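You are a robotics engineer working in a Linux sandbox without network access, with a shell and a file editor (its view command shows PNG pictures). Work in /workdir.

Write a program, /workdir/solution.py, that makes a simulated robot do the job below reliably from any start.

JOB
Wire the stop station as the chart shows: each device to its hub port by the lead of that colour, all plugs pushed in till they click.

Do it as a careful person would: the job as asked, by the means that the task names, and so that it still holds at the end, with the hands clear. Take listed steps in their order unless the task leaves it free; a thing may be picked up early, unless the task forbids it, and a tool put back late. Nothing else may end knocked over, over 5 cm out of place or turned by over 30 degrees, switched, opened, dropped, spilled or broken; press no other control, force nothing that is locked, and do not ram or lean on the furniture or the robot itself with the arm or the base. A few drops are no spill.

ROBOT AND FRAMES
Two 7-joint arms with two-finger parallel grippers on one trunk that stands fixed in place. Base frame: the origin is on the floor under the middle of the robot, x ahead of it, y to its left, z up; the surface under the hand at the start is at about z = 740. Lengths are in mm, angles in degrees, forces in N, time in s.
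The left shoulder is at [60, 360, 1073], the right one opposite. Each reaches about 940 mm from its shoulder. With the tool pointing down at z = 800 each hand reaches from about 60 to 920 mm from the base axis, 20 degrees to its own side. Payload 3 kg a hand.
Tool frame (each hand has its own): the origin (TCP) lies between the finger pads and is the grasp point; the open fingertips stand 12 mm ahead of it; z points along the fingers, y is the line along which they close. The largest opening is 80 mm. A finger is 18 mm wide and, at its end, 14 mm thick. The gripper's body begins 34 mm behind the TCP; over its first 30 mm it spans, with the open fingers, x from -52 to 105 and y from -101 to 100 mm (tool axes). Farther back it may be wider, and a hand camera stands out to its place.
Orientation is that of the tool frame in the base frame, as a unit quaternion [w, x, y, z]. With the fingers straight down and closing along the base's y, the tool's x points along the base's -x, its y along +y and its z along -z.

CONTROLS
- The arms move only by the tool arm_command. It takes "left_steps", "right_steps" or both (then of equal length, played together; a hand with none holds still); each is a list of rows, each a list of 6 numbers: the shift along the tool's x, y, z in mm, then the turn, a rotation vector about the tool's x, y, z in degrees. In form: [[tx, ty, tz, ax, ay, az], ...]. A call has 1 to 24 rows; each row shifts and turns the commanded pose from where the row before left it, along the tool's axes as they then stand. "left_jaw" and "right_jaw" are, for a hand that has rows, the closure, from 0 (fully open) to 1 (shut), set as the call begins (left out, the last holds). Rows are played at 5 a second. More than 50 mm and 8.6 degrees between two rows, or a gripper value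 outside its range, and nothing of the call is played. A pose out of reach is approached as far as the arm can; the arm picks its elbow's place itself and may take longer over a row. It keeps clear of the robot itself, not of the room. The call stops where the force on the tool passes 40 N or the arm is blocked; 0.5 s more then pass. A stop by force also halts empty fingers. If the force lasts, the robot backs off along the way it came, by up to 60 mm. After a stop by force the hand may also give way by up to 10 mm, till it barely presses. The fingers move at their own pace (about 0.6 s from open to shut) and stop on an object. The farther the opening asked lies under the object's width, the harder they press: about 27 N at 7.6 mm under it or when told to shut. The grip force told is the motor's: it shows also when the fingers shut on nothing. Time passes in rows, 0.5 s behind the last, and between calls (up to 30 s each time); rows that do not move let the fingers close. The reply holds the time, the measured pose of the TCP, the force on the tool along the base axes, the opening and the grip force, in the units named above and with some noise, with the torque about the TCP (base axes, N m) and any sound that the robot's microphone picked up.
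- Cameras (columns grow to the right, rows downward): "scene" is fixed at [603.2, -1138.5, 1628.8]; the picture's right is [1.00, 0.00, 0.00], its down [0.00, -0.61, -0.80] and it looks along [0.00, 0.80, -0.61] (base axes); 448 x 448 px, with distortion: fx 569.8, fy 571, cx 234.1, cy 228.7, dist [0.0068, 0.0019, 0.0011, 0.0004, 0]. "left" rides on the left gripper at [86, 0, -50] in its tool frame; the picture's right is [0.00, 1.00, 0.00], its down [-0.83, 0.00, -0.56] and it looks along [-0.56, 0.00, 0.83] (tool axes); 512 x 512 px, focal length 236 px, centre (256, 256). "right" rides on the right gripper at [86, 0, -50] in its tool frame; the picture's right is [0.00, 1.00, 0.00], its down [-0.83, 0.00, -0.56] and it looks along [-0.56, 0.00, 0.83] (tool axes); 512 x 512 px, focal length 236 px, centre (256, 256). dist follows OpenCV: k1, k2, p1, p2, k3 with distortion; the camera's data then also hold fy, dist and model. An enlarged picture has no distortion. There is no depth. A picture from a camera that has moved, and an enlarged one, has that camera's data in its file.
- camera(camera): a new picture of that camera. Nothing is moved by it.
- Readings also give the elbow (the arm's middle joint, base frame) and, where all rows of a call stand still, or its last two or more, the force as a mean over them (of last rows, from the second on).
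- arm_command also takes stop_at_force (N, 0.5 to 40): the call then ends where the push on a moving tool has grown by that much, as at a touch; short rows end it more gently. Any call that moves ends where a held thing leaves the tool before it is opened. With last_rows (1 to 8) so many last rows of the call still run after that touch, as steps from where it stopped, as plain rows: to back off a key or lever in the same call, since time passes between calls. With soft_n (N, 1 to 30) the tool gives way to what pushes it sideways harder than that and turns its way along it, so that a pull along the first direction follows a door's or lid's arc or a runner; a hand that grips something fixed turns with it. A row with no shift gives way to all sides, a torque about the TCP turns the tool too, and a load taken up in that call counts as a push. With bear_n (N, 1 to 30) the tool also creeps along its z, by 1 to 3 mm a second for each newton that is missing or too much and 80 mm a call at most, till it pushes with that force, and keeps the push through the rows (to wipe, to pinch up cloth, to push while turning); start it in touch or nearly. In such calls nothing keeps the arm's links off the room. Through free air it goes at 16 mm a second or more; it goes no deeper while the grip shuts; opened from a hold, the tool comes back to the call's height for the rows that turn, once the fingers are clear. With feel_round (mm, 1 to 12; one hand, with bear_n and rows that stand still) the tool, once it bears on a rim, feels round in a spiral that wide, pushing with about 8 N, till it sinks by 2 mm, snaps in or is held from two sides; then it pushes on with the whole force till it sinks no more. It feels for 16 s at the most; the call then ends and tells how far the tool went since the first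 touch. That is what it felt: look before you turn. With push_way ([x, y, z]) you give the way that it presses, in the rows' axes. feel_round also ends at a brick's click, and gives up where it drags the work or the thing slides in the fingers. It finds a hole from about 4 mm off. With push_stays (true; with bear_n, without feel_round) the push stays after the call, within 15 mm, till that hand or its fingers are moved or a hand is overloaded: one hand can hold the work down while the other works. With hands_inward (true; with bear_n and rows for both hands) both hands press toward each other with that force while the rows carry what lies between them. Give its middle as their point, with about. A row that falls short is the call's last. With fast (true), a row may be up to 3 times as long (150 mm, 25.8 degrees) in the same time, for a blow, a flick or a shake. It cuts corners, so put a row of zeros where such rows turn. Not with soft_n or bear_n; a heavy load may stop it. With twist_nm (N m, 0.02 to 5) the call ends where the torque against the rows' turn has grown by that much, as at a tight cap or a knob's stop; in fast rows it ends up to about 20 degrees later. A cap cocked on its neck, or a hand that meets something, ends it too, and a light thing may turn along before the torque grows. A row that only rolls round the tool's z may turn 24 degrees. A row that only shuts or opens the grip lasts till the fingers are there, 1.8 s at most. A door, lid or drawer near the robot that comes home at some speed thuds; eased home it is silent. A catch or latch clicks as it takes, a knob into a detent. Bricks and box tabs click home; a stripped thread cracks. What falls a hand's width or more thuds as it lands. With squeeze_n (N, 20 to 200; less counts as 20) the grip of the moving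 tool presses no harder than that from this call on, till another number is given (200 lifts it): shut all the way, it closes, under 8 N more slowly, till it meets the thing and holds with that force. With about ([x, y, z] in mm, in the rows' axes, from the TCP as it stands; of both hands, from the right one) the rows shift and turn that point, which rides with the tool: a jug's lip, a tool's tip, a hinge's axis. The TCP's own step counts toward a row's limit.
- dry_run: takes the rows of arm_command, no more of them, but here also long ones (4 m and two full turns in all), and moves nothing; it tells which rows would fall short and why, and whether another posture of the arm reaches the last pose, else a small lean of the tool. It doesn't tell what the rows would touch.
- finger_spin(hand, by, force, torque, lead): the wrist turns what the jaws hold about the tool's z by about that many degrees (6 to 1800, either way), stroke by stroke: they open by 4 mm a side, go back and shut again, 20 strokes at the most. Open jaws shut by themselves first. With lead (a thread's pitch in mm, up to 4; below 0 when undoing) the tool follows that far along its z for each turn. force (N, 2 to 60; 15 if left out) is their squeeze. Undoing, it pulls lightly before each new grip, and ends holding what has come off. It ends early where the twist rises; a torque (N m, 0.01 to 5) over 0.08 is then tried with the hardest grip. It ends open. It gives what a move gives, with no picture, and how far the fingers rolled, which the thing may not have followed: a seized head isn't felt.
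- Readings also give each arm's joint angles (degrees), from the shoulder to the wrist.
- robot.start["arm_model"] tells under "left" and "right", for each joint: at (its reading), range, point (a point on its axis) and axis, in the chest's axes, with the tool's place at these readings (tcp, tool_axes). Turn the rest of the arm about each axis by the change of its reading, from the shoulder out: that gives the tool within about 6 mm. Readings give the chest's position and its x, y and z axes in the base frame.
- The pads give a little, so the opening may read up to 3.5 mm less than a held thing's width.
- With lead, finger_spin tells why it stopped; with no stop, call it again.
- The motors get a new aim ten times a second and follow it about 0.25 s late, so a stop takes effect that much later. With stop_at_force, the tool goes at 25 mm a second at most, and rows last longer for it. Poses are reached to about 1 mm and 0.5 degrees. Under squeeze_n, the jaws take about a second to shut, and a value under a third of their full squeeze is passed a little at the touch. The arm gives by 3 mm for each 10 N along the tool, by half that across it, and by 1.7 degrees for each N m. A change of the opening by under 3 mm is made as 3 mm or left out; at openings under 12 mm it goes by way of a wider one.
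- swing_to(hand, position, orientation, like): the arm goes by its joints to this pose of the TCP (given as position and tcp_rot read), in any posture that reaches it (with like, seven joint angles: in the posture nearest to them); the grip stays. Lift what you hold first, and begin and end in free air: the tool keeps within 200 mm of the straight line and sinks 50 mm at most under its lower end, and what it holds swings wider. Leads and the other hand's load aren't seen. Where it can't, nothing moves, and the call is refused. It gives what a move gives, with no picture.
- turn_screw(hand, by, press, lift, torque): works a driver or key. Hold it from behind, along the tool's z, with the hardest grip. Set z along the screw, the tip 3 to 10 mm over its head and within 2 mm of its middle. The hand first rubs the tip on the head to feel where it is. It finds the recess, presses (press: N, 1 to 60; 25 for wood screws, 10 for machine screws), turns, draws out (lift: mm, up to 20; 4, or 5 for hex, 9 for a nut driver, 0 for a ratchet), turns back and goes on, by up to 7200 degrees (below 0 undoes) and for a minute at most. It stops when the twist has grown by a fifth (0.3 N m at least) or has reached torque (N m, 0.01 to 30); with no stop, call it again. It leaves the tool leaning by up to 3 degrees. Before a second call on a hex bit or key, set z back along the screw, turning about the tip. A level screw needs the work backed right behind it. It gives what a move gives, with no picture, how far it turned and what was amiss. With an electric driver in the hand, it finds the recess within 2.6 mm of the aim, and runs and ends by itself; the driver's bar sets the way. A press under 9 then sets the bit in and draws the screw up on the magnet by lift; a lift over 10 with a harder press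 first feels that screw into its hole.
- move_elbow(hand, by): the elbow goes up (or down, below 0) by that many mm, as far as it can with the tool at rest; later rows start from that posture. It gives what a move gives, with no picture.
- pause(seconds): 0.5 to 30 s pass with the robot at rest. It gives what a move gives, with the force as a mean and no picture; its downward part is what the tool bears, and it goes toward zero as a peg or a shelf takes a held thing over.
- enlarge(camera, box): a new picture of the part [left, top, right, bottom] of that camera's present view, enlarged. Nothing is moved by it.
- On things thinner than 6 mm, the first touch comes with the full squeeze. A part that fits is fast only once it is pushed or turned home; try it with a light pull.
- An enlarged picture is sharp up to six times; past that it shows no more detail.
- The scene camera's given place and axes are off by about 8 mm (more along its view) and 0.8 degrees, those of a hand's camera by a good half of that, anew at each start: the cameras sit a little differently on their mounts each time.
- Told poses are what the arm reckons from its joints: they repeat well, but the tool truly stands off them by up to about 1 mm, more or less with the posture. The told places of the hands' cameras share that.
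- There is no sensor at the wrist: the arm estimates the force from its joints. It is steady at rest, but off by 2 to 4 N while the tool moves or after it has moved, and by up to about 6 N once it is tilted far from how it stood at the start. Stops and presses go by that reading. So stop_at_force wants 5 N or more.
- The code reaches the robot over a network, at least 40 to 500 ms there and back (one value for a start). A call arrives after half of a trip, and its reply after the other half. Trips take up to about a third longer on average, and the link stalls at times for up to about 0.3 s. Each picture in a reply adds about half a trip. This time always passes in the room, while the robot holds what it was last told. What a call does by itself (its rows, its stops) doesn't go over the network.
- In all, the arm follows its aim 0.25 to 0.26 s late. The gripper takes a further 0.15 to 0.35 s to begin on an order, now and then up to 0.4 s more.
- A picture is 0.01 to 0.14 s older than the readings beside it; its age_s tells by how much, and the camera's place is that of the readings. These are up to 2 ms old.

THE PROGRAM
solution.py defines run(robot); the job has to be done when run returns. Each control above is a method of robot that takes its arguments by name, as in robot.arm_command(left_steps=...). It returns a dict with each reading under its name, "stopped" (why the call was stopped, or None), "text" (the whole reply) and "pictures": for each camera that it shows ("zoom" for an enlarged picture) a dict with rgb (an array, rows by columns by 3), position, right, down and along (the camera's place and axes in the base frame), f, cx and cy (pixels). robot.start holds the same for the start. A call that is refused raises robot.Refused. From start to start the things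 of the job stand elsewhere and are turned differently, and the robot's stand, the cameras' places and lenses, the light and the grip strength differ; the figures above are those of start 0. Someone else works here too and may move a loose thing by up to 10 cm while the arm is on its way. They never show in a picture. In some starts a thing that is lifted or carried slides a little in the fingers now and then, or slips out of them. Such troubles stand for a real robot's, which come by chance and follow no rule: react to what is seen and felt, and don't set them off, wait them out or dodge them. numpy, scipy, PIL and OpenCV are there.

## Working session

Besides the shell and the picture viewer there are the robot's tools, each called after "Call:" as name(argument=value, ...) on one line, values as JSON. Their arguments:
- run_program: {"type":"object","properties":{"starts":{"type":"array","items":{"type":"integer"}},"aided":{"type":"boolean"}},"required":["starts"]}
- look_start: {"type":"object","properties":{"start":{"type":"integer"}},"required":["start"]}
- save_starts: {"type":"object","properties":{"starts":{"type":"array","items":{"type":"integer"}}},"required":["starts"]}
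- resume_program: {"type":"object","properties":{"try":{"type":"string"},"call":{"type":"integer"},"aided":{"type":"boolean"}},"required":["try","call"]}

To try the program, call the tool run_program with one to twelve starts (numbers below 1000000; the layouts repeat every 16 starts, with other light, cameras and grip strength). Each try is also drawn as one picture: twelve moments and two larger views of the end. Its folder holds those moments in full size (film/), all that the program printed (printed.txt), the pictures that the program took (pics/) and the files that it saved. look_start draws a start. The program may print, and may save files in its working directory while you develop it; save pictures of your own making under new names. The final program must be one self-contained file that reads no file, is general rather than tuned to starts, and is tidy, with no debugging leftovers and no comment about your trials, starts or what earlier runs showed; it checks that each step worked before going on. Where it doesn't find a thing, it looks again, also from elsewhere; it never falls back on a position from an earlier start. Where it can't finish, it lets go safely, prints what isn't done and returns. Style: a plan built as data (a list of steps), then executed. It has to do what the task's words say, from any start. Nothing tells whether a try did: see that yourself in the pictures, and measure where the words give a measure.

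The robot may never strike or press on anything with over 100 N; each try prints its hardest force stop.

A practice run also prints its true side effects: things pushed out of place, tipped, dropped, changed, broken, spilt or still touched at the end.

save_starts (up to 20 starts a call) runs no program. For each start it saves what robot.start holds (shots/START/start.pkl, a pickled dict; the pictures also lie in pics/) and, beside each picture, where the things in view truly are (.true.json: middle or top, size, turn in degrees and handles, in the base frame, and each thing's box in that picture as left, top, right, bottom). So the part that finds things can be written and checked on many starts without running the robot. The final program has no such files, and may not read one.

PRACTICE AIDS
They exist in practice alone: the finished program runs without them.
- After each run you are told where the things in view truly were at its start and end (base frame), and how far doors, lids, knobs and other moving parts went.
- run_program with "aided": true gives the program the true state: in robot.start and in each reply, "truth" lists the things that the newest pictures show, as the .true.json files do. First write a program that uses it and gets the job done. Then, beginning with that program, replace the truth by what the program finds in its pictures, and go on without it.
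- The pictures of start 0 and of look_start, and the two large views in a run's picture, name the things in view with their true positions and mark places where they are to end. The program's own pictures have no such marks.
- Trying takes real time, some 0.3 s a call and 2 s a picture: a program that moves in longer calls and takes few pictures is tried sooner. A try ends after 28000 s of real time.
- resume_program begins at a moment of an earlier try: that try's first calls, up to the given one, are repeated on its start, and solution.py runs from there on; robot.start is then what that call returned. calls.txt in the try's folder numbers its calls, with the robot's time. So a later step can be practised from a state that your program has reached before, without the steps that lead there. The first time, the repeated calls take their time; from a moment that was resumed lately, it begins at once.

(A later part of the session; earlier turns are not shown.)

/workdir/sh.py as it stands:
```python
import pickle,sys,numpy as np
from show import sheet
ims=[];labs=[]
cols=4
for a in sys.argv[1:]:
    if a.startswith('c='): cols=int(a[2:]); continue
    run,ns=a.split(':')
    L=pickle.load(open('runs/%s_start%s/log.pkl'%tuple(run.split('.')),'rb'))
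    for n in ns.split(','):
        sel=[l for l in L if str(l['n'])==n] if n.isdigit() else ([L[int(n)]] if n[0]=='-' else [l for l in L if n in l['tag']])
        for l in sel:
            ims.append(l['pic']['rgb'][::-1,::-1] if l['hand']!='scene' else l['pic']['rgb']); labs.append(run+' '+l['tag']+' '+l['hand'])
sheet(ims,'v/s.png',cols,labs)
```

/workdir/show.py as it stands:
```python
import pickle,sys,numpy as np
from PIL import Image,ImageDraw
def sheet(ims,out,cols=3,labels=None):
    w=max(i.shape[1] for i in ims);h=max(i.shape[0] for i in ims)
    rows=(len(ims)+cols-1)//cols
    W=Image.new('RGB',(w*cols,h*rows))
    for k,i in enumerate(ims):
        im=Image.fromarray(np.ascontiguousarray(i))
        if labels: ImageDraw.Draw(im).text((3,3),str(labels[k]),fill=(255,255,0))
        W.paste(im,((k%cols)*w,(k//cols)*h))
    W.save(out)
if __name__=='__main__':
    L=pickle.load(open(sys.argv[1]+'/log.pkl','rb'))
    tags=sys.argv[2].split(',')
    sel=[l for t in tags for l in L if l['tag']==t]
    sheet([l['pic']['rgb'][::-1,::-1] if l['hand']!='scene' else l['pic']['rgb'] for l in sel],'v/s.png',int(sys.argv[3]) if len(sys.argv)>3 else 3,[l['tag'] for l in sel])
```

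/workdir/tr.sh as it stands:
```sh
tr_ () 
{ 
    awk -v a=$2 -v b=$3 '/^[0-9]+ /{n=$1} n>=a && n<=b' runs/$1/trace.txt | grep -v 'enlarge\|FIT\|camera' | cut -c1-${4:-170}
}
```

View /workdir/v/s.png

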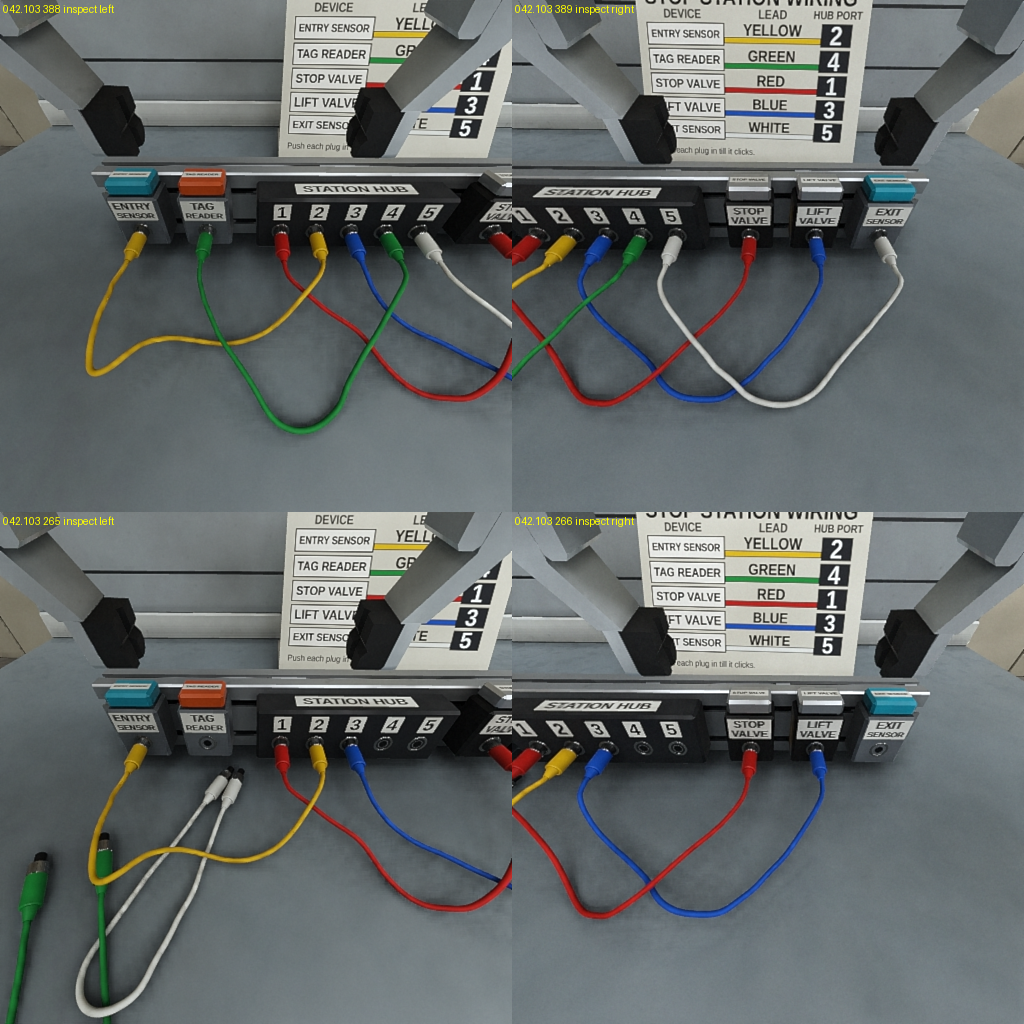

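Call:
run_program(starts=[108,109,110,111,112,113,130,115,116,117,118,119], aided=false)

```text
start 108: the program ran to its end; ended at 764 s after 325 calls; force stops 0; side effects: none; picture: runs/043_start108/film.png
truly, at the start (base frame, mm): yellow lead middle [575.0, -60.0, 745.0]; yellow plug middle [692.0, -91.0, 747.0], turned -117.0 degrees; yellow plug middle [668.0, -137.0, 747.0], turned -117.0 degrees; green lead middle [586.0, 333.0, 743.0]; green plug middle [684.0, 402.0, 747.0], turned -67.0 degrees; green plug middle [704.0, 354.0, 747.0], turned -67.0 degrees; red lead middle [647.0, -334.0, 743.0]; red plug middle [746.0, -266.0, 747.0], turned -68.0 degrees; red plug middle [766.0, -315.0, 747.0], turned -68.0 degrees; blue lead middle [658.0, -33.0, 743.0]; blue plug middle [748.0, 46.0, 747.0], turned -62.0 degrees; blue plug middle [774.0, 1.0, 747.0], turned -61.0 degrees; white lead middle [622.0, 236.0, 743.0]; white plug middle [739.0, 262.0, 747.0], turned -90.0 degrees; white plug middle [739.0, 210.0, 747.0], turned -90.0 degrees
truly, at the end (base frame, mm): yellow lead middle [678.0, 172.0, 760.0]; yellow plug middle [777.0, 275.0, 785.0], turned 90.0 degrees; yellow plug middle [777.0, 75.0, 785.0], turned -90.0 degrees; green lead middle [674.0, 103.0, 766.0]; green plug middle [777.0, 200.0, 785.0], turned -90.0 degrees; green plug middle [777.0, -5.0, 785.0], turned 91.0 degrees; red lead middle [682.0, -12.0, 767.0]; red plug middle [777.0, 115.0, 785.0], turned 89.0 degrees; red plug middle [776.0, -130.0, 785.0], turned -90.0 degrees; blue lead middle [685.0, -82.0, 766.0]; blue plug middle [776.0, -205.0, 786.0], turned -89.0 degrees; blue plug middle [777.0, 35.0, 785.0], turned 91.0 degrees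; white lead middle [679.0, -161.0, 766.0]; white plug middle [777.0, -45.0, 785.0], turned -89.0 degrees; white plug middle [776.0, -280.0, 785.0], turned 91.0 degrees
All leads are plugged in as the chart shows.

start 109: the program ran to its end; ended at 862 s after 341 calls; force stops 0; side effects: none; picture: runs/043_start109/film.png
truly, at the start (base frame, mm): yellow lead middle [415.0, -114.0, 742.0]; yellow plug middle [517.0, -49.0, 747.0], turned -70.0 degrees; yellow plug middle [535.0, -97.0, 747.0], turned -70.0 degrees; green lead middle [601.0, 399.0, 743.0]; green plug middle [722.0, 408.0, 747.0], turned -98.0 degrees; green plug middle [714.0, 357.0, 747.0], turned -98.0 degrees; red lead middle [585.0, -177.0, 743.0]; red plug middle [705.0, -163.0, 747.0], turned -96.0 degrees; red plug middle [699.0, -214.0, 747.0], turned -96.0 degrees; blue lead middle [607.0, 187.0, 744.0]; blue plug middle [726.0, 177.0, 747.0], turned -108.0 degrees; blue plug middle [713.0, 123.0, 747.0], turned -111.0 degrees; white lead middle [596.0, 223.0, 745.0]; white plug middle [687.0, 308.0, 747.0], turned -57.0 degrees; white plug middle [706.0, 262.0, 748.0], turned -56.0 degrees
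truly, at the end (base frame, mm): yellow lead middle [638.0, 159.0, 772.0]; yellow plug middle [727.0, 275.0, 785.0], turned -90.0 degrees; yellow plug middle [727.0, 75.0, 785.0], turned 90.0 degrees; green lead middle [626.0, 104.0, 765.0]; green plug middle [727.0, 200.0, 785.0], turned -90.0 degrees; green plug middle [727.0, -5.0, 785.0], turned 92.0 degrees; red lead middle [634.0, -12.0, 764.0]; red plug middle [727.0, 115.0, 785.0], turned 89.0 degrees; red plug middle [727.0, -130.0, 785.0], turned -90.0 degrees; blue lead middle [647.0, -83.0, 773.0]; blue plug middle [727.0, 35.0, 785.0], turned 90.0 degrees; blue plug middle [727.0, -205.0, 785.0], turned -90.0 degrees; white lead middle [629.0, -157.0, 764.0]; white plug middle [726.0, -45.0, 784.0], turned -89.0 degrees; white plug middle [727.0, -280.0, 785.0], turned 90.0 degrees; wiring chart middle [1038.0, -32.0, 873.0], turned -104.0 degrees
All leads are plugged in as the chart shows.

start 110: the program ran to its end; ended at 727 s after 314 calls; force stops 0; side effects: none; picture: runs/043_start110/film.png
truly, at the start (base frame, mm): yellow lead middle [504.0, -206.0, 743.0]; yellow plug middle [616.0, -161.0, 747.0], turned -81.0 degrees; yellow plug middle [625.0, -213.0, 747.0], turned -81.0 degrees; green lead middle [474.0, 165.0, 743.0]; green plug middle [583.0, 217.0, 747.0], turned -77.0 degrees; green plug middle [595.0, 166.0, 747.0], turned -77.0 degrees; red lead middle [661.0, -498.0, 743.0]; red plug middle [762.0, -431.0, 747.0], turned -69.0 degrees; red plug middle [780.0, -480.0, 747.0], turned -69.0 degrees; blue lead middle [562.0, 8.0, 743.0]; blue plug middle [683.0, 7.0, 747.0], turned -103.0 degrees; blue plug middle [671.0, -43.0, 747.0], turned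 -103.0 degrees; white lead middle [560.0, 125.0, 743.0]; white plug middle [674.0, 172.0, 747.0], turned -89.0 degrees; white plug middle [675.0, 120.0, 747.0], turned -89.0 degrees
truly, at the end (base frame, mm): yellow lead middle [673.0, 79.0, 770.0]; yellow plug middle [777.0, -25.0, 785.0], turned -90.0 degrees; yellow plug middle [777.0, 175.0, 785.0], turned 91.0 degrees; green lead middle [675.0, -9.0, 767.0]; green plug middle [777.0, 100.0, 785.0], turned 89.0 degrees; green plug middle [776.0, -105.0, 786.0], turned -91.0 degrees; red lead middle [682.0, -112.0, 767.0]; red plug middle [777.0, 15.0, 785.0], turned 90.0 degrees; red plug middle [777.0, -230.0, 785.0], turned -90.0 degrees; blue lead middle [682.0, -181.0, 764.0]; blue plug middle [777.0, -65.0, 785.0], turned -90.0 degrees; blue plug middle [777.0, -305.0, 785.0], turned 90.0 degrees; white lead middle [679.0, -266.0, 765.0]; white plug middle [777.0, -145.0, 785.0], turned -90.0 degrees; white plug middle [777.0, -380.0, 785.0], turned 89.0 degrees; wiring chart middle [1056.0, -201.0, 873.0], turned -85.0 degrees
All leads are plugged in as the chart shows.

start 111: the program ran to its end; ended at 874 s after 344 calls; force stops 0; side effects: none; picture: runs/043_start111/film.png
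truly, at the start (base frame, mm): yellow lead middle [446.0, -105.0, 743.0]; yellow plug middle [565.0, -128.0, 747.0], turned -113.0 degrees; yellow plug middle [545.0, -175.0, 747.0], turned -113.0 degrees; green lead middle [621.0, 332.0, 743.0]; green plug middle [741.0, 314.0, 747.0], turned -111.0 degrees; green plug middle [722.0, 265.0, 747.0], turned -111.0 degrees; red lead middle [601.0, -409.0, 743.0]; red plug middle [676.0, -315.0, 747.0], turned -51.0 degrees; red plug middle [709.0, -355.0, 747.0], turned -51.0 degrees; blue lead middle [505.0, 6.0, 743.0]; blue plug middle [625.0, -10.0, 747.0], turned -110.0 degrees; blue plug middle [606.0, -60.0, 747.0], turned -111.0 degrees; white lead middle [520.0, 98.0, 743.0]; white plug middle [627.0, 147.0, 747.0], turned -75.0 degrees; white plug middle [634.0, 126.0, 747.0], turned -66.0 degrees
truly, at the end (base frame, mm): yellow lead middle [623.0, 129.0, 766.0]; yellow plug middle [727.0, 225.0, 785.0], turned -90.0 degrees; yellow plug middle [727.0, 25.0, 785.0], turned 91.0 degrees; green lead middle [643.0, 22.0, 773.0]; green plug middle [727.0, -55.0, 785.0], turned 90.0 degrees; green plug middle [727.0, 150.0, 785.0], turned -90.0 degrees; red lead middle [636.0, -58.0, 761.0]; red plug middle [726.0, -180.0, 785.0], turned -90.0 degrees; red plug middle [727.0, 65.0, 785.0], turned 90.0 degrees; blue lead middle [630.0, -135.0, 764.0]; blue plug middle [727.0, -15.0, 785.0], turned -90.0 degrees; blue plug middle [726.0, -255.0, 785.0], turned 91.0 degrees; white lead middle [645.0, -197.0, 771.0]; white plug middle [726.0, -95.0, 786.0], turned -88.0 degrees; white plug middle [727.0, -330.0, 785.0], turned 90.0 degrees; wiring chart middle [1006.0, -112.0, 873.0], turned -93.0 degrees
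All leads are plugged in as the chart shows.

start 112: the program ran to its end; ended at 883 s after 358 calls; force stops 0; side effects: none; picture: runs/043_start112/film.png
truly, at the start (base frame, mm): yellow lead middle [609.0, -226.0, 743.0]; yellow plug middle [724.0, -191.0, 747.0], turned -86.0 degrees; yellow plug middle [728.0, -243.0, 747.0], turned -86.0 degrees; green lead middle [442.0, 309.0, 743.0]; green plug middle [555.0, 351.0, 747.0], turned -82.0 degrees; green plug middle [562.0, 299.0, 747.0], turned -82.0 degrees; red lead middle [630.0, -397.0, 743.0]; red plug middle [748.0, -374.0, 747.0], turned -91.0 degrees; red plug middle [747.0, -426.0, 747.0], turned -91.0 degrees; blue lead middle [528.0, -24.0, 743.0]; blue plug middle [607.0, 67.0, 747.0], turned -54.0 degrees; blue plug middle [638.0, 25.0, 747.0], turned -53.0 degrees; white lead middle [607.0, 101.0, 743.0]; white plug middle [708.0, 100.0, 747.0], turned -79.0 degrees; white plug middle [718.0, 49.0, 747.0], turned -79.0 degrees
truly, at the end (base frame, mm): yellow lead middle [645.0, 161.0, 771.0]; yellow plug middle [727.0, 275.0, 785.0], turned -89.0 degrees; yellow plug middle [727.0, 75.0, 785.0], turned 90.0 degrees; green lead middle [625.0, 104.0, 764.0]; green plug middle [726.0, 200.0, 785.0], turned -90.0 degrees; green plug middle [727.0, -5.0, 785.0], turned 92.0 degrees; red lead middle [633.0, -10.0, 771.0]; red plug middle [727.0, 115.0, 785.0], turned 90.0 degrees; red plug middle [726.0, -130.0, 785.0], turned -91.0 degrees; blue lead middle [633.0, -82.0, 767.0]; blue plug middle [726.0, -205.0, 785.0], turned -89.0 degrees; blue plug middle [726.0, 34.0, 786.0], turned 91.0 degrees; white lead middle [647.0, -154.0, 763.0]; white plug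 middle [726.0, -45.0, 785.0], turned -89.0 degrees; white plug middle [727.0, -280.0, 785.0], turned -90.0 degrees; wiring chart middle [1062.0, 119.0, 873.0], turned -73.0 degrees
All leads are plugged in as the chart shows.

start 113: the program ran to its end; ended at 845 s after 341 calls; force stops 0; side effects: none; picture: runs/043_start113/film.png
truly, at the start (base frame, mm): yellow lead middle [452.0, -189.0, 743.0]; yellow plug middle [544.0, -111.0, 747.0], turned -62.0 degrees; yellow plug middle [569.0, -157.0, 747.0], turned -62.0 degrees; green lead middle [598.0, 397.0, 743.0]; green plug middle [716.0, 373.0, 747.0], turned -114.0 degrees; green plug middle [695.0, 325.0, 747.0], turned -114.0 degrees; red lead middle [576.0, -282.0, 743.0]; red plug middle [688.0, -237.0, 747.0], turned -81.0 degrees; red plug middle [697.0, -289.0, 747.0], turned -81.0 degrees; blue lead middle [510.0, 27.0, 743.0]; blue plug middle [620.0, 77.0, 747.0], turned -78.0 degrees; blue plug middle [630.0, 26.0, 747.0], turned -78.0 degrees; white lead middle [597.0, 246.0, 743.0]; white plug middle [716.0, 265.0, 747.0], turned -93.0 degrees; white plug middle [713.0, 213.0, 747.0], turned -93.0 degrees
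truly, at the end (base frame, mm): yellow lead middle [620.0, 178.0, 785.0]; yellow plug middle [726.0, 75.0, 786.0], turned -90.0 degrees; yellow plug middle [727.0, 275.0, 785.0], turned 90.0 degrees; green lead middle [626.0, 95.0, 763.0]; green plug middle [727.0, -5.0, 785.0], turned 90.0 degrees; green plug middle [727.0, 200.0, 785.0], turned -90.0 degrees; red lead middle [632.0, -12.0, 765.0]; red plug middle [727.0, 115.0, 785.0], turned 90.0 degrees; red plug middle [727.0, -130.0, 785.0], turned -90.0 degrees; blue lead middle [634.0, -91.0, 762.0]; blue plug middle [727.0, 35.0, 785.0], turned 91.0 degrees; blue plug middle [726.0, -205.0, 785.0], turned -91.0 degrees; white lead middle [645.0, -150.0, 774.0]; white plug middle [727.0, -45.0, 785.0], turned 90.0 degrees; white plug middle [726.0, -280.0, 785.0], turned -93.0 degrees; wiring chart middle [1054.0, -118.0, 873.0], turned -81.0 degrees
Trouble: stopped in row 13 (left hand): the held thing left the tool; the commanded pose is now the measured one.
All leads are plugged in as the chart shows.

start 130: the program ran to its end; ended at 846 s after 332 calls; force stops 0; side effects: none; picture: runs/043_start130/film.png
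truly, at the start (base frame, mm): yellow lead middle [516.0, 15.0, 747.0]; yellow plug middle [640.0, 13.0, 748.0], turned -103.0 degrees; yellow plug middle [620.0, -42.0, 750.0], turned -104.0 degrees; green lead middle [472.0, 472.0, 743.0]; green plug middle [593.0, 475.0, 747.0], turned -101.0 degrees; green plug middle [583.0, 424.0, 747.0], turned -101.0 degrees; red lead middle [609.0, -75.0, 743.0]; red plug middle [723.0, -115.0, 747.0], turned -125.0 degrees; red plug middle [693.0, -158.0, 747.0], turned -125.0 degrees; blue lead middle [542.0, 40.0, 743.0]; blue plug middle [625.0, 127.0, 747.0], turned -59.0 degrees; blue plug middle [655.0, 84.0, 747.0], turned -55.0 degrees; white lead middle [610.0, 318.0, 743.0]; white plug middle [696.0, 403.0, 747.0], turned -58.0 degrees; white plug middle [724.0, 358.0, 747.0], turned -58.0 degrees
truly, at the end (base frame, mm): yellow lead middle [623.0, 280.0, 766.0]; yellow plug middle [727.0, 375.0, 785.0], turned -90.0 degrees; yellow plug middle [727.0, 175.0, 785.0], turned 89.0 degrees; green lead middle [623.0, 194.0, 775.0]; green plug middle [727.0, 95.0, 785.0], turned 89.0 degrees; green plug middle [727.0, 300.0, 785.0], turned -90.0 degrees; red lead middle [646.0, 91.0, 772.0]; red plug middle [726.0, -30.0, 785.0], turned 89.0 degrees; red plug middle [727.0, 215.0, 785.0], turned -89.0 degrees; blue lead middle [631.0, 18.0, 763.0]; blue plug middle [727.0, 135.0, 785.0], turned 90.0 degrees; blue plug middle [726.0, -104.0, 786.0], turned -91.0 degrees; white lead middle [634.0, -64.0, 762.0]; white plug middle [727.0, 55.0, 785.0], turned 90.0 degrees; white plug middle [727.0, -180.0, 785.0], turned -90.0 degrees; wiring chart middle [1039.0, 198.0, 873.0], turned -108.0 degrees
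All leads are plugged in as the chart shows.

start 115: the program ran to its end; ended at 809 s after 354 calls; force stops 0; side effects: none; picture: runs/043_start115/film.png
truly, at the start (base frame, mm): yellow lead middle [568.0, -183.0, 743.0]; yellow plug middle [673.0, -125.0, 747.0], turned -74.0 degrees; yellow plug middle [688.0, -174.0, 747.0], turned -74.0 degrees; green lead middle [475.0, 270.0, 743.0]; green plug middle [595.0, 285.0, 747.0], turned -95.0 degrees; green plug middle [591.0, 233.0, 747.0], turned -95.0 degrees; red lead middle [576.0, -320.0, 743.0]; red plug middle [671.0, -246.0, 747.0], turned -65.0 degrees; red plug middle [693.0, -293.0, 747.0], turned -65.0 degrees; blue lead middle [599.0, -28.0, 743.0]; blue plug middle [708.0, 22.0, 747.0], turned -78.0 degrees; blue plug middle [719.0, -29.0, 747.0], turned -78.0 degrees; white lead middle [602.0, 136.0, 743.0]; white plug middle [722.0, 124.0, 747.0], turned -108.0 degrees; white plug middle [706.0, 75.0, 747.0], turned -108.0 degrees
truly, at the end (base frame, mm): yellow lead middle [624.0, 118.0, 763.0]; yellow plug middle [727.0, 225.0, 785.0], turned 88.0 degrees; yellow plug middle [727.0, 25.0, 785.0], turned -90.0 degrees; green lead middle [625.0, 41.0, 764.0]; green plug middle [726.0, -55.0, 785.0], turned 90.0 degrees; green plug middle [727.0, 150.0, 785.0], turned -90.0 degrees; red lead middle [635.0, -53.0, 766.0]; red plug middle [726.0, 64.0, 786.0], turned -86.0 degrees; red plug middle [727.0, -180.0, 785.0], turned 90.0 degrees; blue lead middle [641.0, -132.0, 767.0]; blue plug middle [726.0, -15.0, 785.0], turned -88.0 degrees; blue plug middle [726.0, -255.0, 785.0], turned 91.0 degrees; white lead middle [628.0, -216.0, 779.0]; white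 plug middle [726.0, -330.0, 785.0], turned 90.0 degrees; white plug middle [726.0, -96.0, 785.0], turned -89.0 degrees
All leads are plugged in as the chart shows.

start 116: the program ran to its end; ended at 709 s after 281 calls; force stops 0; side effects: none; picture: runs/043_start116/film.png
truly, at the start (base frame, mm): yellow lead middle [501.0, -167.0, 743.0]; yellow plug middle [620.0, -187.0, 747.0], turned -112.0 degrees; yellow plug middle [601.0, -236.0, 747.0], turned -112.0 degrees; green lead middle [566.0, 315.0, 743.0]; green plug middle [650.0, 399.0, 747.0], turned -58.0 degrees; green plug middle [680.0, 358.0, 747.0], turned -58.0 degrees; red lead middle [488.0, -253.0, 743.0]; red plug middle [601.0, -292.0, 747.0], turned -122.0 degrees; red plug middle [574.0, -337.0, 747.0], turned -122.0 degrees; blue lead middle [591.0, -3.0, 743.0]; blue plug middle [711.0, 11.0, 747.0], turned -96.0 degrees; blue plug middle [705.0, -40.0, 747.0], turned -96.0 degrees; white lead middle [516.0, 254.0, 747.0]; white plug middle [625.0, 210.0, 747.0], turned 72.0 degrees; white plug middle [593.0, 172.0, 748.0], turned 37.0 degrees
truly, at the end (base frame, mm): yellow lead middle [622.0, 170.0, 769.0]; yellow plug middle [727.0, 275.0, 785.0], turned 90.0 degrees; yellow plug middle [726.0, 75.0, 785.0], turned -91.0 degrees; green lead middle [624.0, 102.0, 766.0]; green plug middle [726.0, 200.0, 785.0], turned -89.0 degrees; green plug middle [727.0, -5.0, 785.0], turned 91.0 degrees; red lead middle [631.0, -12.0, 771.0]; red plug middle [726.0, 115.0, 785.0], turned 88.0 degrees; red plug middle [726.0, -130.0, 786.0], turned -90.0 degrees; blue lead middle [631.0, -87.0, 768.0]; blue plug middle [727.0, -205.0, 785.0], turned 90.0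 degrees; blue plug middle [727.0, 35.0, 785.0], turned -90.0 degrees; white lead middle [629.0, -166.0, 779.0]; white plug middle [727.0, -45.0, 785.0], turned 91.0 degrees; white plug middle [726.0, -280.0, 785.0], turned -90.0 degrees; wiring chart middle [1019.0, 88.0, 873.0], turned -103.0 degrees
All leads are plugged in as the chart shows.

start 117: the program ran to its end; ended at 805 s after 311 calls; force stops 0; side effects: none; picture: runs/043_start117/film.png
truly, at the start (base frame, mm): yellow lead middle [471.0, -118.0, 743.0]; yellow plug middle [591.0, -127.0, 747.0], turned -107.0 degrees; yellow plug middle [576.0, -177.0, 747.0], turned -107.0 degrees; green lead middle [453.0, 253.0, 743.0]; green plug middle [573.0, 265.0, 747.0], turned -97.0 degrees; green plug middle [567.0, 213.0, 747.0], turned -97.0 degrees; red lead middle [568.0, -248.0, 743.0]; red plug middle [680.0, -290.0, 747.0], turned -123.0 degrees; red plug middle [652.0, -334.0, 747.0], turned -123.0 degrees; blue lead middle [513.0, 33.0, 743.0]; blue plug middle [621.0, -20.0, 747.0], turned -129.0 degrees; blue plug middle [588.0, -60.0, 747.0], turned -129.0 degrees; white lead middle [502.0, 135.0, 743.0]; white plug middle [620.0, 158.0, 747.0], turned -91.0 degrees; white plug middle [619.0, 106.0, 747.0], turned -91.0 degrees
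truly, at the end (base frame, mm): yellow lead middle [621.0, 121.0, 780.0]; yellow plug middle [727.0, 25.0, 785.0], turned 90.0 degrees; yellow plug middle [727.0, 225.0, 785.0], turned -90.0 degrees; green lead middle [624.0, 54.0, 766.0]; green plug middle [727.0, 150.0, 785.0], turned -90.0 degrees; green plug middle [727.0, -55.0, 785.0], turned 91.0 degrees; red lead middle [632.0, -61.0, 768.0]; red plug middle [727.0, 65.0, 785.0], turned 90.0 degrees; red plug middle [727.0, -180.0, 785.0], turned -90.0 degrees; blue lead middle [633.0, -137.0, 763.0]; blue plug middle [727.0, -255.0, 785.0], turned 90.0 degrees; blue plug middle [727.0, -15.0, 785.0], turned -90.0 degrees; white lead middle [634.0, -212.0, 764.0]; white plug middle [727.0, -330.0, 785.0], turned 89.0 degrees; white plug middle [727.0, -95.0, 785.0], turned -90.0 degrees; wiring chart middle [998.0, -99.0, 873.0], turned -75.0 degrees
All leads are plugged in as the chart shows.

start 118: the program ran to its end; ended at 861 s after 327 calls; force stops 0; side effects: none; picture: runs/043_start118/film.png
truly, at the start (base frame, mm): yellow lead middle [487.0, -214.0, 743.0]; yellow plug middle [605.0, -190.0, 747.0], turned -91.0 degrees; yellow plug middle [604.0, -242.0, 747.0], turned -91.0 degrees; green lead middle [620.0, 398.0, 743.0]; green plug middle [740.0, 379.0, 747.0], turned -111.0 degrees; green plug middle [721.0, 331.0, 747.0], turned -111.0 degrees; red lead middle [596.0, -331.0, 743.0]; red plug middle [714.0, -305.0, 747.0], turned -90.0 degrees; red plug middle [714.0, -357.0, 747.0], turned -90.0 degrees; blue lead middle [601.0, 19.0, 743.0]; blue plug middle [721.0, 17.0, 747.0], turned -104.0 degrees; blue plug middle [709.0, -34.0, 747.0], turned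 -104.0 degrees; white lead middle [559.0, 182.0, 743.0]; white plug middle [679.0, 166.0, 747.0], turned -110.0 degrees; white plug middle [662.0, 117.0, 747.0], turned -110.0 degrees
truly, at the end (base frame, mm): yellow lead middle [623.0, 170.0, 765.0]; yellow plug middle [726.0, 275.0, 785.0], turned 88.0 degrees; yellow plug middle [726.0, 75.0, 785.0], turned -90.0 degrees; green lead middle [625.0, 104.0, 768.0]; green plug middle [727.0, 200.0, 785.0], turned -90.0 degrees; green plug middle [726.0, -5.0, 786.0], turned 94.0 degrees; red lead middle [633.0, -5.0, 767.0]; red plug middle [726.0, 115.0, 785.0], turned -89.0 degrees; red plug middle [727.0, -130.0, 785.0], turned 90.0 degrees; blue lead middle [650.0, -84.0, 771.0]; blue plug middle [726.0, -205.0, 786.0], turned 89.0 degrees; blue plug middle [726.0, 35.0, 785.0], turned -91.0 degrees; white lead middle [631.0, -156.0, 763.0]; white plug middle [727.0, -45.0, 785.0], turned -90.0 degrees; white plug middle [726.0, -280.0, 785.0], turned 91.0 degrees; wiring chart middle [1016.0, -31.0, 873.0], turned -73.0 degrees
All leads are plugged in as the chart shows.

start 119: the program ran to its end; ended at 917 s after 390 calls; force stops 0; side effects: none; picture: runs/043_start119/film.png
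truly, at the start (base frame, mm): yellow lead middle [490.0, -97.0, 743.0]; yellow plug middle [610.0, -86.0, 747.0], turned -97.0 degrees; yellow plug middle [603.0, -137.0, 747.0], turned -97.0 degrees; green lead middle [502.0, 263.0, 743.0]; green plug middle [601.0, 333.0, 747.0], turned -67.0 degrees; green plug middle [619.0, 286.0, 748.0], turned -65.0 degrees; red lead middle [550.0, -347.0, 743.0]; red plug middle [671.0, -349.0, 747.0], turned -103.0 degrees; red plug middle [659.0, -399.0, 747.0], turned -103.0 degrees; blue lead middle [578.0, 131.0, 743.0]; blue plug middle [695.0, 103.0, 747.0], turned -116.0 degrees; blue plug middle [672.0, 56.0, 747.0], turned -116.0 degrees; white lead middle [603.0, 220.0, 744.0]; white plug middle [722.0, 208.0, 747.0], turned -109.0 degrees; white plug middle [707.0, 158.0, 747.0], turned -109.0 degrees
truly, at the end (base frame, mm): yellow lead middle [641.0, 176.0, 775.0]; yellow plug middle [727.0, 275.0, 785.0], turned -85.0 degrees; yellow plug middle [727.0, 75.0, 785.0], turned -91.0 degrees; green lead middle [624.0, 104.0, 765.0]; green plug middle [727.0, 200.0, 785.0], turned -90.0 degrees; green plug middle [727.0, -5.0, 785.0], turned 90.0 degrees; red lead middle [633.0, -12.0, 767.0]; red plug middle [727.0, 115.0, 785.0], turned 90.0 degrees; red plug middle [727.0, -130.0, 785.0], turned -90.0 degrees; blue lead middle [632.0, -87.0, 766.0]; blue plug middle [727.0, -205.0, 785.0], turned 89.0 degrees; blue plug middle [727.0, 35.0, 785.0], turned -90.0 degrees; white lead middle [634.0, -166.0, 767.0]; white plug middle [727.0, -280.0, 785.0], turned 90.0 degrees; white plug middle [726.0, -45.0, 785.0], turned -90.0 degrees
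Trouble: the yellow lead was missed.
Trouble: stopped in row 15 (right hand): the force on the tool changed by as much as was asked; the commanded pose now lies on the row's line, as far along as the tool got.
All leads are plugged in as the chart shows.
```

```bash
cd /workdir && python3 sm.py 043 2>&1 | cut -c1-200; . ./tr.sh; tr_ 042_start103 146 199 200; grep -n "FIT" runs/042_start103/trace.txt | sed -n 15,32p
```

```text
start108 (12) OK 
    30:white-Tl(0.0) * * 81:yellow-Cl(120) * * 151:blue-Cr(60) * * 221:green-Tl(0.1) * * 278:red-Tr(2.3) * *
start109 (13) OK 
    30:red-Tr(0.1) * * 85:white-Tl(0.8) * * 142:blue-Cl(90) * * 211:green-Tl(0.1) * * 268:yellow-Cr(30) * *
start110 (14) OK 
    30:blue-Tl(0.1) * * 88:white-Tl(0.1) * * 139:yellow-Tr(0.0) * * 189:red-Tr(0.2) * * 247:green-Cl(30) * *
start111 (15) OK 
    30:blue-Tl(0.1) * * 86:red-Tr(0.5) * * 138:white-Cr(50) * * 224:yellow-Tl(3.1) * * 273:green-Cl(30) * *
start112 (0) OK 
    30:yellow-Cr(30) * * 107:white-Cl(110) * * 177:green-Tl(0.0) * * 240:blue-Cr(30) * * 311:red-Tr(1.4) * *
start113 (1) OK 
    30:blue-Tr(0.1) [left 56] [left 56] 
    !58 carry_to_rail stopped in row 13 (left hand): the held thing left the tool; the commanded pose is now the measured one 
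    [left 58] * * 106:green-Tl(0.1) * * 165:red-Tr(0.7) * * 216:white-Cl(40) * * 289:yellow-Tr(0.0) * *
start115 (3) OK 
    30:white-Tl(0.2) * * 80:yellow-Tr(2.4) * * 136:blue-Cr(60) * * 206:green-Tl(1.6) * * 283:red-Cr(50) * *
start116 (4) OK 
    30:blue-Tl(0.1) * * 80:white-Tl(0.0) * * 133:green-Tl(0.1) * * 184:red-Tr(0.4) * * 235:yellow-Tr(1.4) * *
start117 (5) OK 
    30:blue-Tl(0.0) * * 84:green-Tl(0.0) * * 134:red-Tr(2.1) * * 195:white-Cl(70) * * 265:yellow-Tl(0.1) * *
start118 (6) OK 
    30:white-Tl(0.0) * * 81:yellow-Tr(0.7) * * 139:blue-Cl(60) * * 208:green-Tl(0.4) * * 260:red-Cr(50) * *
start119 (7) OK 
    30:blue-Tl(0.0) * * 104:red-Tr(0.0) * * 156:white-Cl(30) * * 226:green-Tl(0.2) * * 276:yellow-Cl(30) 
    !323 catch_plug the yellow lead was missed 
    
    !347 carry_to_rail stopped in row 15 (right hand): the force on the tool changed by as much as was asked; the commanded pos
    * *
start130 (2) OK 
    30:yellow-Tl(0.1) * * 80:blue-Tr(0.0) * * 136:green-Tl(0.1) * * 196:red-Cl(60) * * 265:white-Cl(100) * *
146 t 305.6 r [504.8, -202.0, 1040.8] F [-1.6, 1.1, 1.9] w 80.0   
  #  yellow 9.0 cord left 3.4 tail 30 at [551. -77.] -8 plug(610,-86,-8 deg,0.88)
  #  green 18.4 take left 0.1 tail 0 at [591. 329.] 23 plug(599,333,23 deg,0.95)
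  #  white 11.3 cord left 3.4 tail 50 at [629. 189.] -12 plug(707,170,-14 deg,0.72)
  #  WAY yellow cord left 3.4 tail 30 at [551. -77.] -8 plug(610,-86,-8 deg,0.88) 
      yellow ['plug(610,-86,-8 deg,0.88)44', 'plug(601,-138,-8 deg,0.86)44'] buried 0
      green ['plug(619,284,24 deg,0.95)44', 'plug(599,333,23 deg,0.95)44'] buried 3
      white ['plug(707,170,-14 deg,0.72)44', 'plug(713,188,-27 deg,0.70)44'] buried 2
  # take_lead
147 t 310.4 l [549.1, -78.1, 839.1] F [-0.1, 0.6, 0.2] w 19.8   
147 t 310.4 r [485.1, -497.5, 999.5] F [-2.4, 0.1, 1.2] w 80.0   
149 t 312.2 l [550.6, -75.8, 769.7] F [0.4, -0.1, 3.1] w 19.8   
150 t 314.5 l [551.3, -77.2, 753.3] F [-0.4, 1.8, 1.6] w 19.8   
151 t 315.7 l [551.1, -77.1, 753.4] F [-0.5, 1.8, 1.6] w 3.0   
  # draw_out
  # hoist
152 t 332.8 l [549.6, -76.7, 1162.0] F [-0.9, 1.0, -1.0] w 3.0   
153 t 333.8 l [550.2, -76.6, 1171.8] F [-1.3, 1.1, -1.3] w 3.0   
154 t 336.0 l [575.7, -0.4, 1220.6] F [0.7, -1.1, -1.2] w 3.0   
  # catch_plug
155 t 339.8 r [598.1, -119.8, 885.1] F [-2.5, -1.2, -1.2] w 80.0   
157 t 348.6 r [584.6, -93.5, 883.5] F [-1.7, -0.3, -1.1] w 80.0   
159 t 351.5 r [563.7, -67.2, 885.1] F [-1.4, -1.5, -0.4] w 80.0   
165 t 360.3 r [559.8, -51.2, 885.0] F [-1.2, -0.5, 0.6] w 80.0   
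175 t 376.6 r [537.9, -16.0, 885.1] F [-1.4, -0.4, -0.5] w 80.0   
176 t 378.1 r [538.0, -16.2, 885.1] F [-1.3, -0.4, -0.5] w 13.5   
  # put_cord_down
177 t 383.5 l [538.8, 148.1, 844.5] F [0.3, -0.1, -1.2] w 3.0   
178 t 386.1 l [538.8, 148.0, 844.4] F [0.5, 0.0, -0.9] w 80.0   
179 t 391.3 l [482.9, 421.0, 999.0] F [0.3, -0.7, 1.6] w 80.0   
  # hoist
180 t 405.2 r [551.4, -42.5, 1199.3] F [-2.2, 0.3, -2.2] w 13.5   
181 t 409.5 r [597.0, 0.3, 1249.2] F [-1.8, 0.1, 1.5] w 13.5   
  # catch_plug
182 t 413.4 l [599.3, 119.4, 884.2] F [3.5, -2.4, -1.0] w 80.0   
184 t 422.2 l [584.0, 93.2, 884.4] F [3.1, -2.4, -2.7] w 80.0   
186 t 425.6 l [595.2, 66.9, 891.7] F [2.1, -1.0, -0.6] w 80.0   
190 t 431.5 l [586.8, 52.6, 891.9] F [2.1, -1.0, -1.5] w 80.0   
196 t 441.1 l [564.9, 13.7, 893.4] F [3.7, -0.5, -2.2] w 80.0   
197 t 443.1 l [565.0, 13.9, 893.5] F [3.9, -0.4, -2.2] w 0.0   
  # TROUBLE catch_plug the yellow lead was missed 
  # keep_one_hold
183:  #  FIT (array([529.9,   8.9, 881.4]), array([ 0.,  0., -1.])) 108.76396830007802 83.08499
185:  #  FIT (array([530.1,   9. , 881.6]), array([ 0.1,  0. , -1. ])) 108.49199975215443 82.705284
188:  #  FIT (array([529.6,   8.7, 881.2]), array([ 0.1,  0. , -1. ])) 110.464593378151 83.95866
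190:  #  FIT (array([529.8,   8.9, 881.7]), array([ 0.1,  0. , -1. ])) 110.8836181204023 84.147964
192:  #  FIT (array([529.7,   8.8, 881.2]), array([ 0.,  0., -1.])) 110.73676339576042 84.17763
262:  #  FIT (array([529.8,  -8.4, 875.6]), array([ 0.,  0., -1.])) 100.56022916512227 79.31422
265:  #  FIT (array([538.2, -14.4, 876.3]), array([ 0.1,  0. , -1. ])) 106.65384903475308 81.316246
267:  #  FIT (array([533.1,  -3.7, 876. ]), array([ 0. ,  0.1, -1. ])) 104.85147627093421 80.7505
269:  #  FIT (array([534.7,  -5.3, 876.4]), array([ 0. ,  0.1, -1. ])) 105.08006616806118 80.36593
272:  #  FIT (array([534.8,  -5.7, 876.4]), array([ 0.,  0., -1.])) 107.9135075468518 81.619446
274:  #  FIT (array([536. , -12.8, 876.5]), array([ 0.,  0., -1.])) 107.83340960439605 81.246994
276:  #  FIT (array([533.9,  -8. , 876.5]), array([ 0.,  0., -1.])) 107.26962368582775 80.96444
278:  #  FIT (array([534.8, -10.9, 876.5]), array([ 0.,  0., -1.])) 107.82072342548152 81.403984
280:  #  FIT (array([534.3,  -8.6, 876.6]), array([ 0.,  0., -1.])) 107.44319868363623 80.98732
294:  #  FIT (array([561.5,  10.6, 880.3]), array([ 0.1,  0.5, -0.9])) 96.44512804461229 81.75347
297:  #  FIT (array([561.5,  10.7, 881.6]), array([ 0.1,  0.4, -0.9])) 111.70994244541563 83.923294
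299:  #  FIT (array([561.7,  10.9, 881.3]), array([ 0.1,  0.4, -0.9])) 111.87179635928143 83.973915
302:  #  FIT (array([561.9,  11.3, 882.2]), array([ 0.1,  0.4, -0.9])) 113.3188813774471 84.01503
```

```bash
cd /workdir && python3 sh.py c=4 042.103:183,185,187,189,191,195,198,199,222,223,232,242
```

```text
(no output)
```

View /workdir/v/s.png

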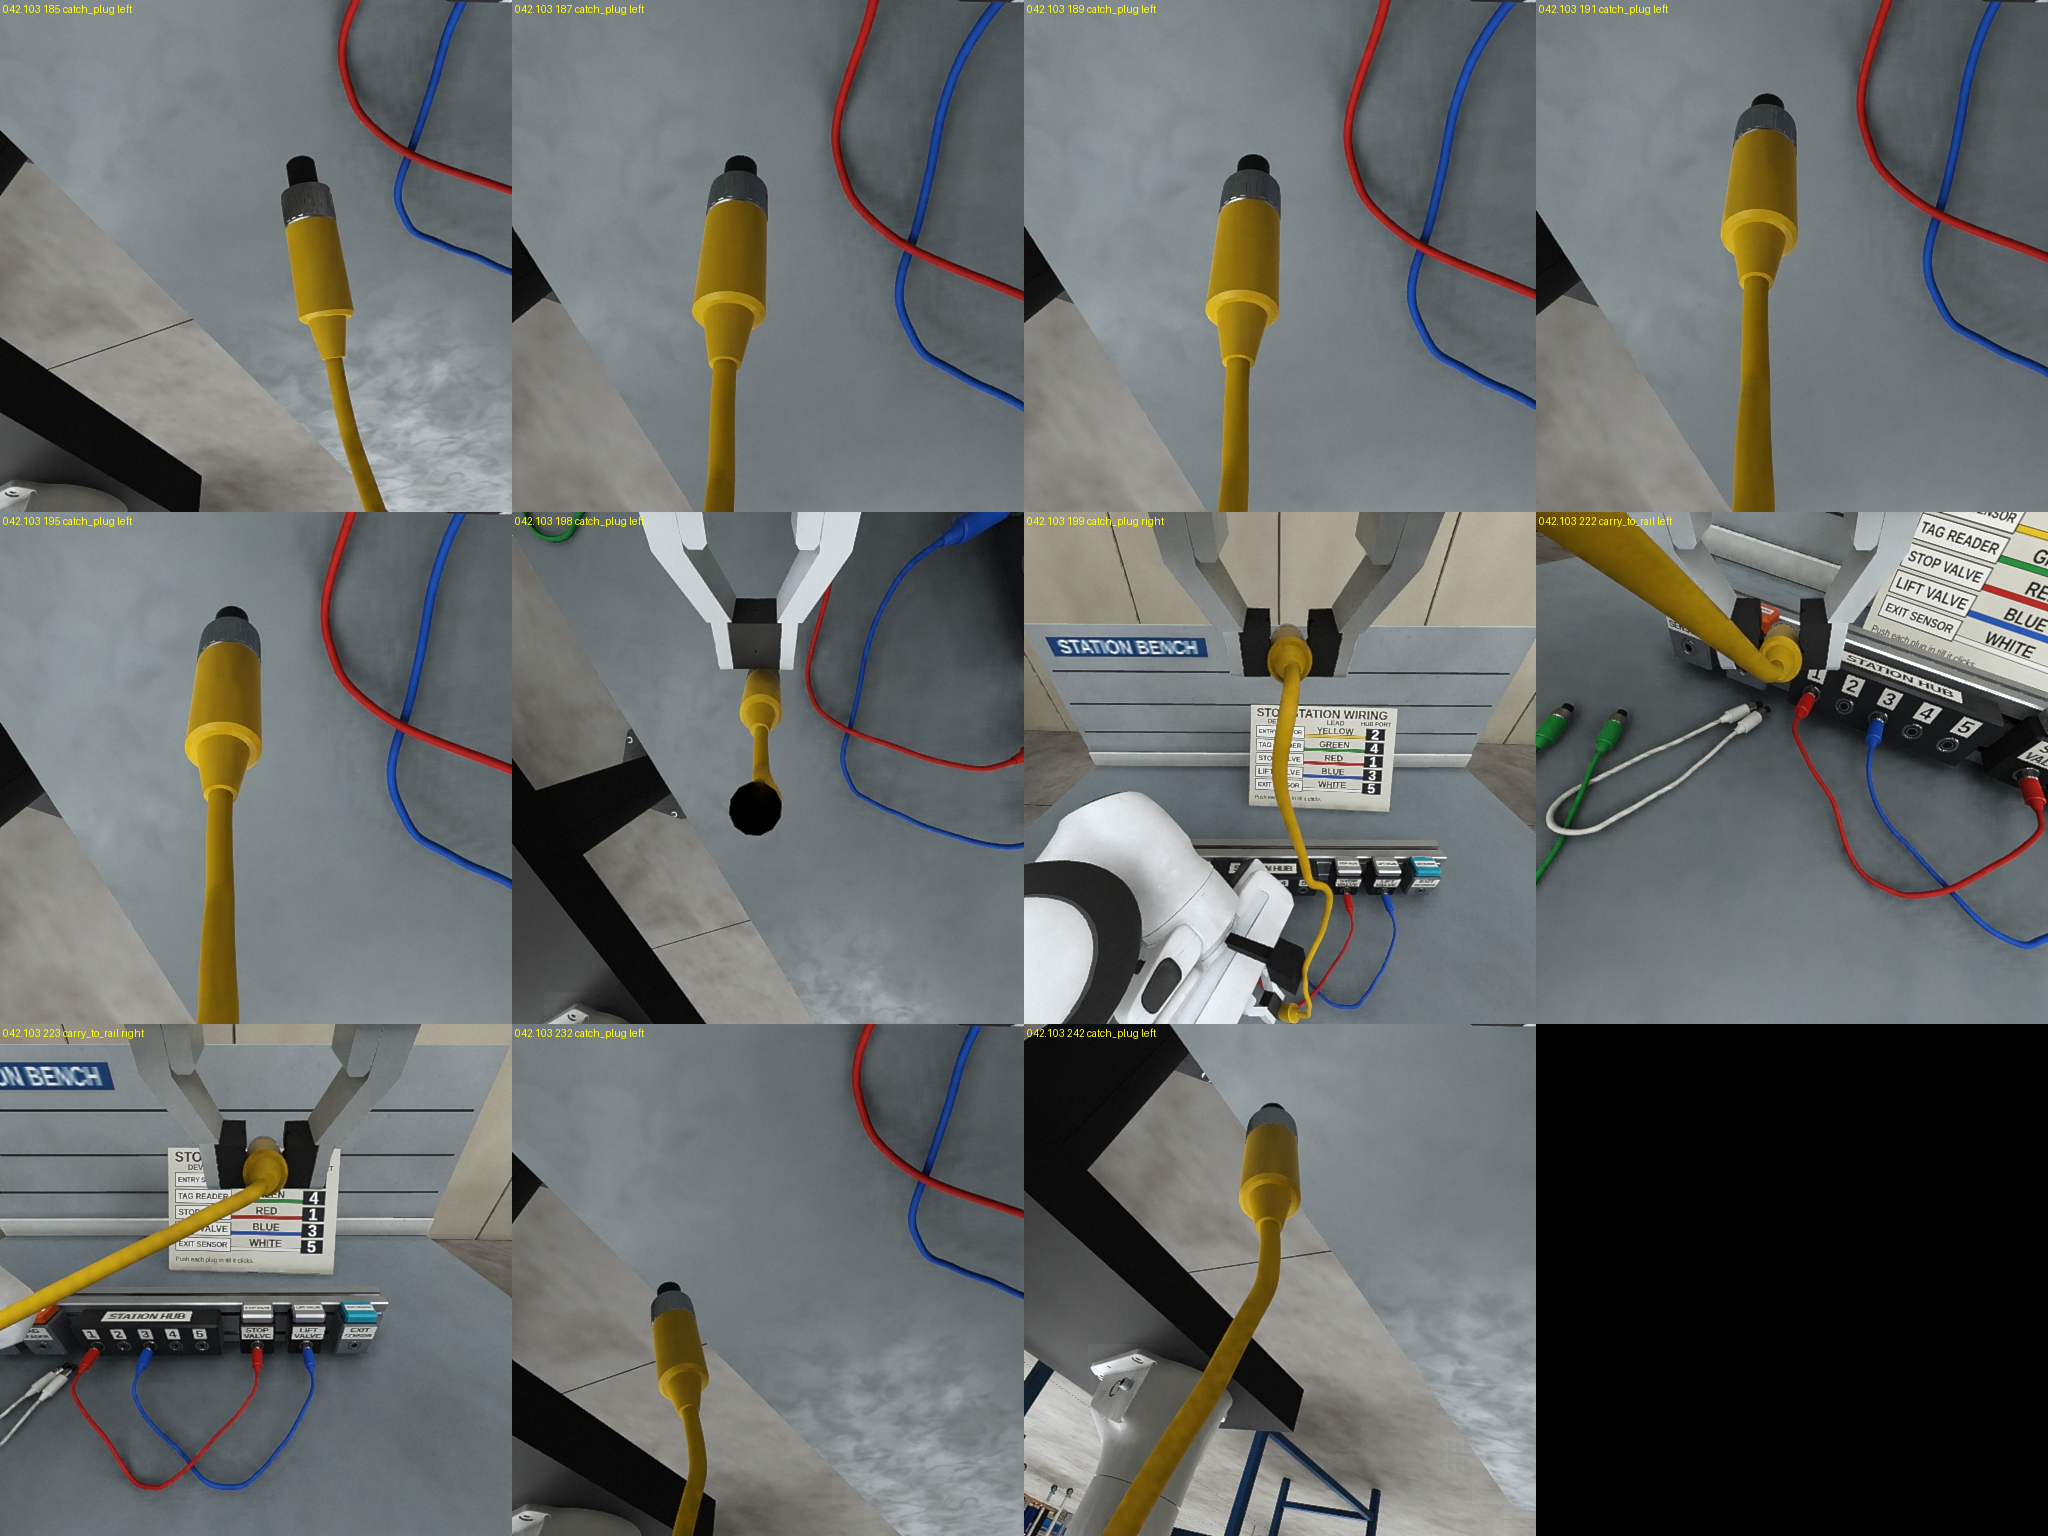

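```bash
cd /workdir && . ./tr.sh; tr_ 042_start96 78 92 210; echo; tr_ 043_start113 50 64 210; python3 sh.py c=4 042.96:84,85 043.113:57,58
```

```text
80 t 172.4 r [562.6, -9.1, 880.7] F [-0.9, 0.8, -0.1] w 79.9   
81 t 173.8 r [562.7, -9.3, 880.6] F [-1.0, 0.6, -0.1] w 13.9   
  # carry_to_rail
82 t 176.7 l [605.9, 139.9, 1070.5] F [0.9, 2.4, -0.7] w 13.6   
83 t 182.6 l [605.9, 140.5, 1069.4] F [0.7, -1.7, -0.8] w 13.6  stopped in row 17 (right hand): the held thing left the tool; the commanded pose is now the measured one thud
83 t 182.6 r [604.0, -134.4, 903.5] F [-0.5, 1.7, -0.2] w 0.0  stopped in row 17 (right hand): the held thing left the tool; the commanded pose is now the measured one thud
  # TROUBLE carry_to_rail stopped in row 17 (right hand): the held thing left the tool; the commanded pose is now the measured one 
  # keep_one_hold
86 t 184.0 r [603.7, -134.3, 903.6] F [-1.6, 0.9, -0.3] w 26.0   
87 t 185.3 r [582.7, -136.7, 969.8] F [0.2, 0.4, -0.4] w 26.0   
88 t 187.8 r [483.8, -419.8, 1000.7] F [-0.2, 0.3, 1.0] w 26.0   
  # pull_out
  # start_afresh
  # clear_hands
  # choose_lead
  # take_lead
  # draw_out
  # hoist
89 t 193.6 l [593.8, 140.8, 1198.7] F [0.9, 0.5, -4.2] w 13.6   
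90 t 197.6 l [573.1, -51.9, 1248.7] F [1.4, 0.6, -1.5] w 13.6   
  # catch_plug
91 t 201.4 r [599.4, -119.8, 884.1] F [-0.3, 0.1, 1.7] w 79.6   

53 t 109.6 l [528.0, 14.0, 890.6] F [1.7, -0.9, 0.4] w 80.0   
54 t 111.4 l [528.0, 14.2, 890.6] F [0.5, -0.6, 0.6] w 14.0   
  # put_cord_down
  # hoist
  # catch_plug
  # carry_to_rail
55 t 114.6 r [605.7, -139.7, 1070.4] F [1.6, 2.3, 2.5] w 14.0   
56 t 119.3 l [581.0, 99.1, 903.1] F [-0.7, -1.7, -1.1] w 0.0  stopped in row 13 (left hand): the held thing left the tool; the commanded pose is now the measured one 
56 t 119.3 r [605.9, -139.8, 1070.2] F [2.1, 1.0, 1.5] w 14.0  stopped in row 13 (left hand): the held thing left the tool; the commanded pose is now the measured one 
  # TROUBLE carry_to_rail stopped in row 13 (left hand): the held thing left the tool; the commanded pose is now the measured one 
  # keep_one_hold
59 t 121.5 l [581.0, 99.1, 903.0] F [-0.6, -1.4, -1.3] w 26.0   
60 t 123.2 l [577.9, 122.7, 969.5] F [-1.0, -1.8, -2.6] w 26.0   
61 t 125.9 l [485.3, 420.1, 999.4] F [-0.6, -3.7, -0.7] w 26.0   
  # pull_out
  # start_afresh
  # clear_hands
  # choose_lead
  # take_lead
  # draw_out
  # hoist
62 t 131.9 r [594.8, -139.9, 1198.4] F [0.2, 2.1, 2.0] w 14.0   
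63 t 136.1 r [573.5, 51.1, 1248.8] F [1.7, 0.9, 1.4] w 14.0   
  # catch_plug
64 t 140.0 l [597.9, 118.8, 883.3] F [0.0, -0.1, 0.3] w 80.0   
```

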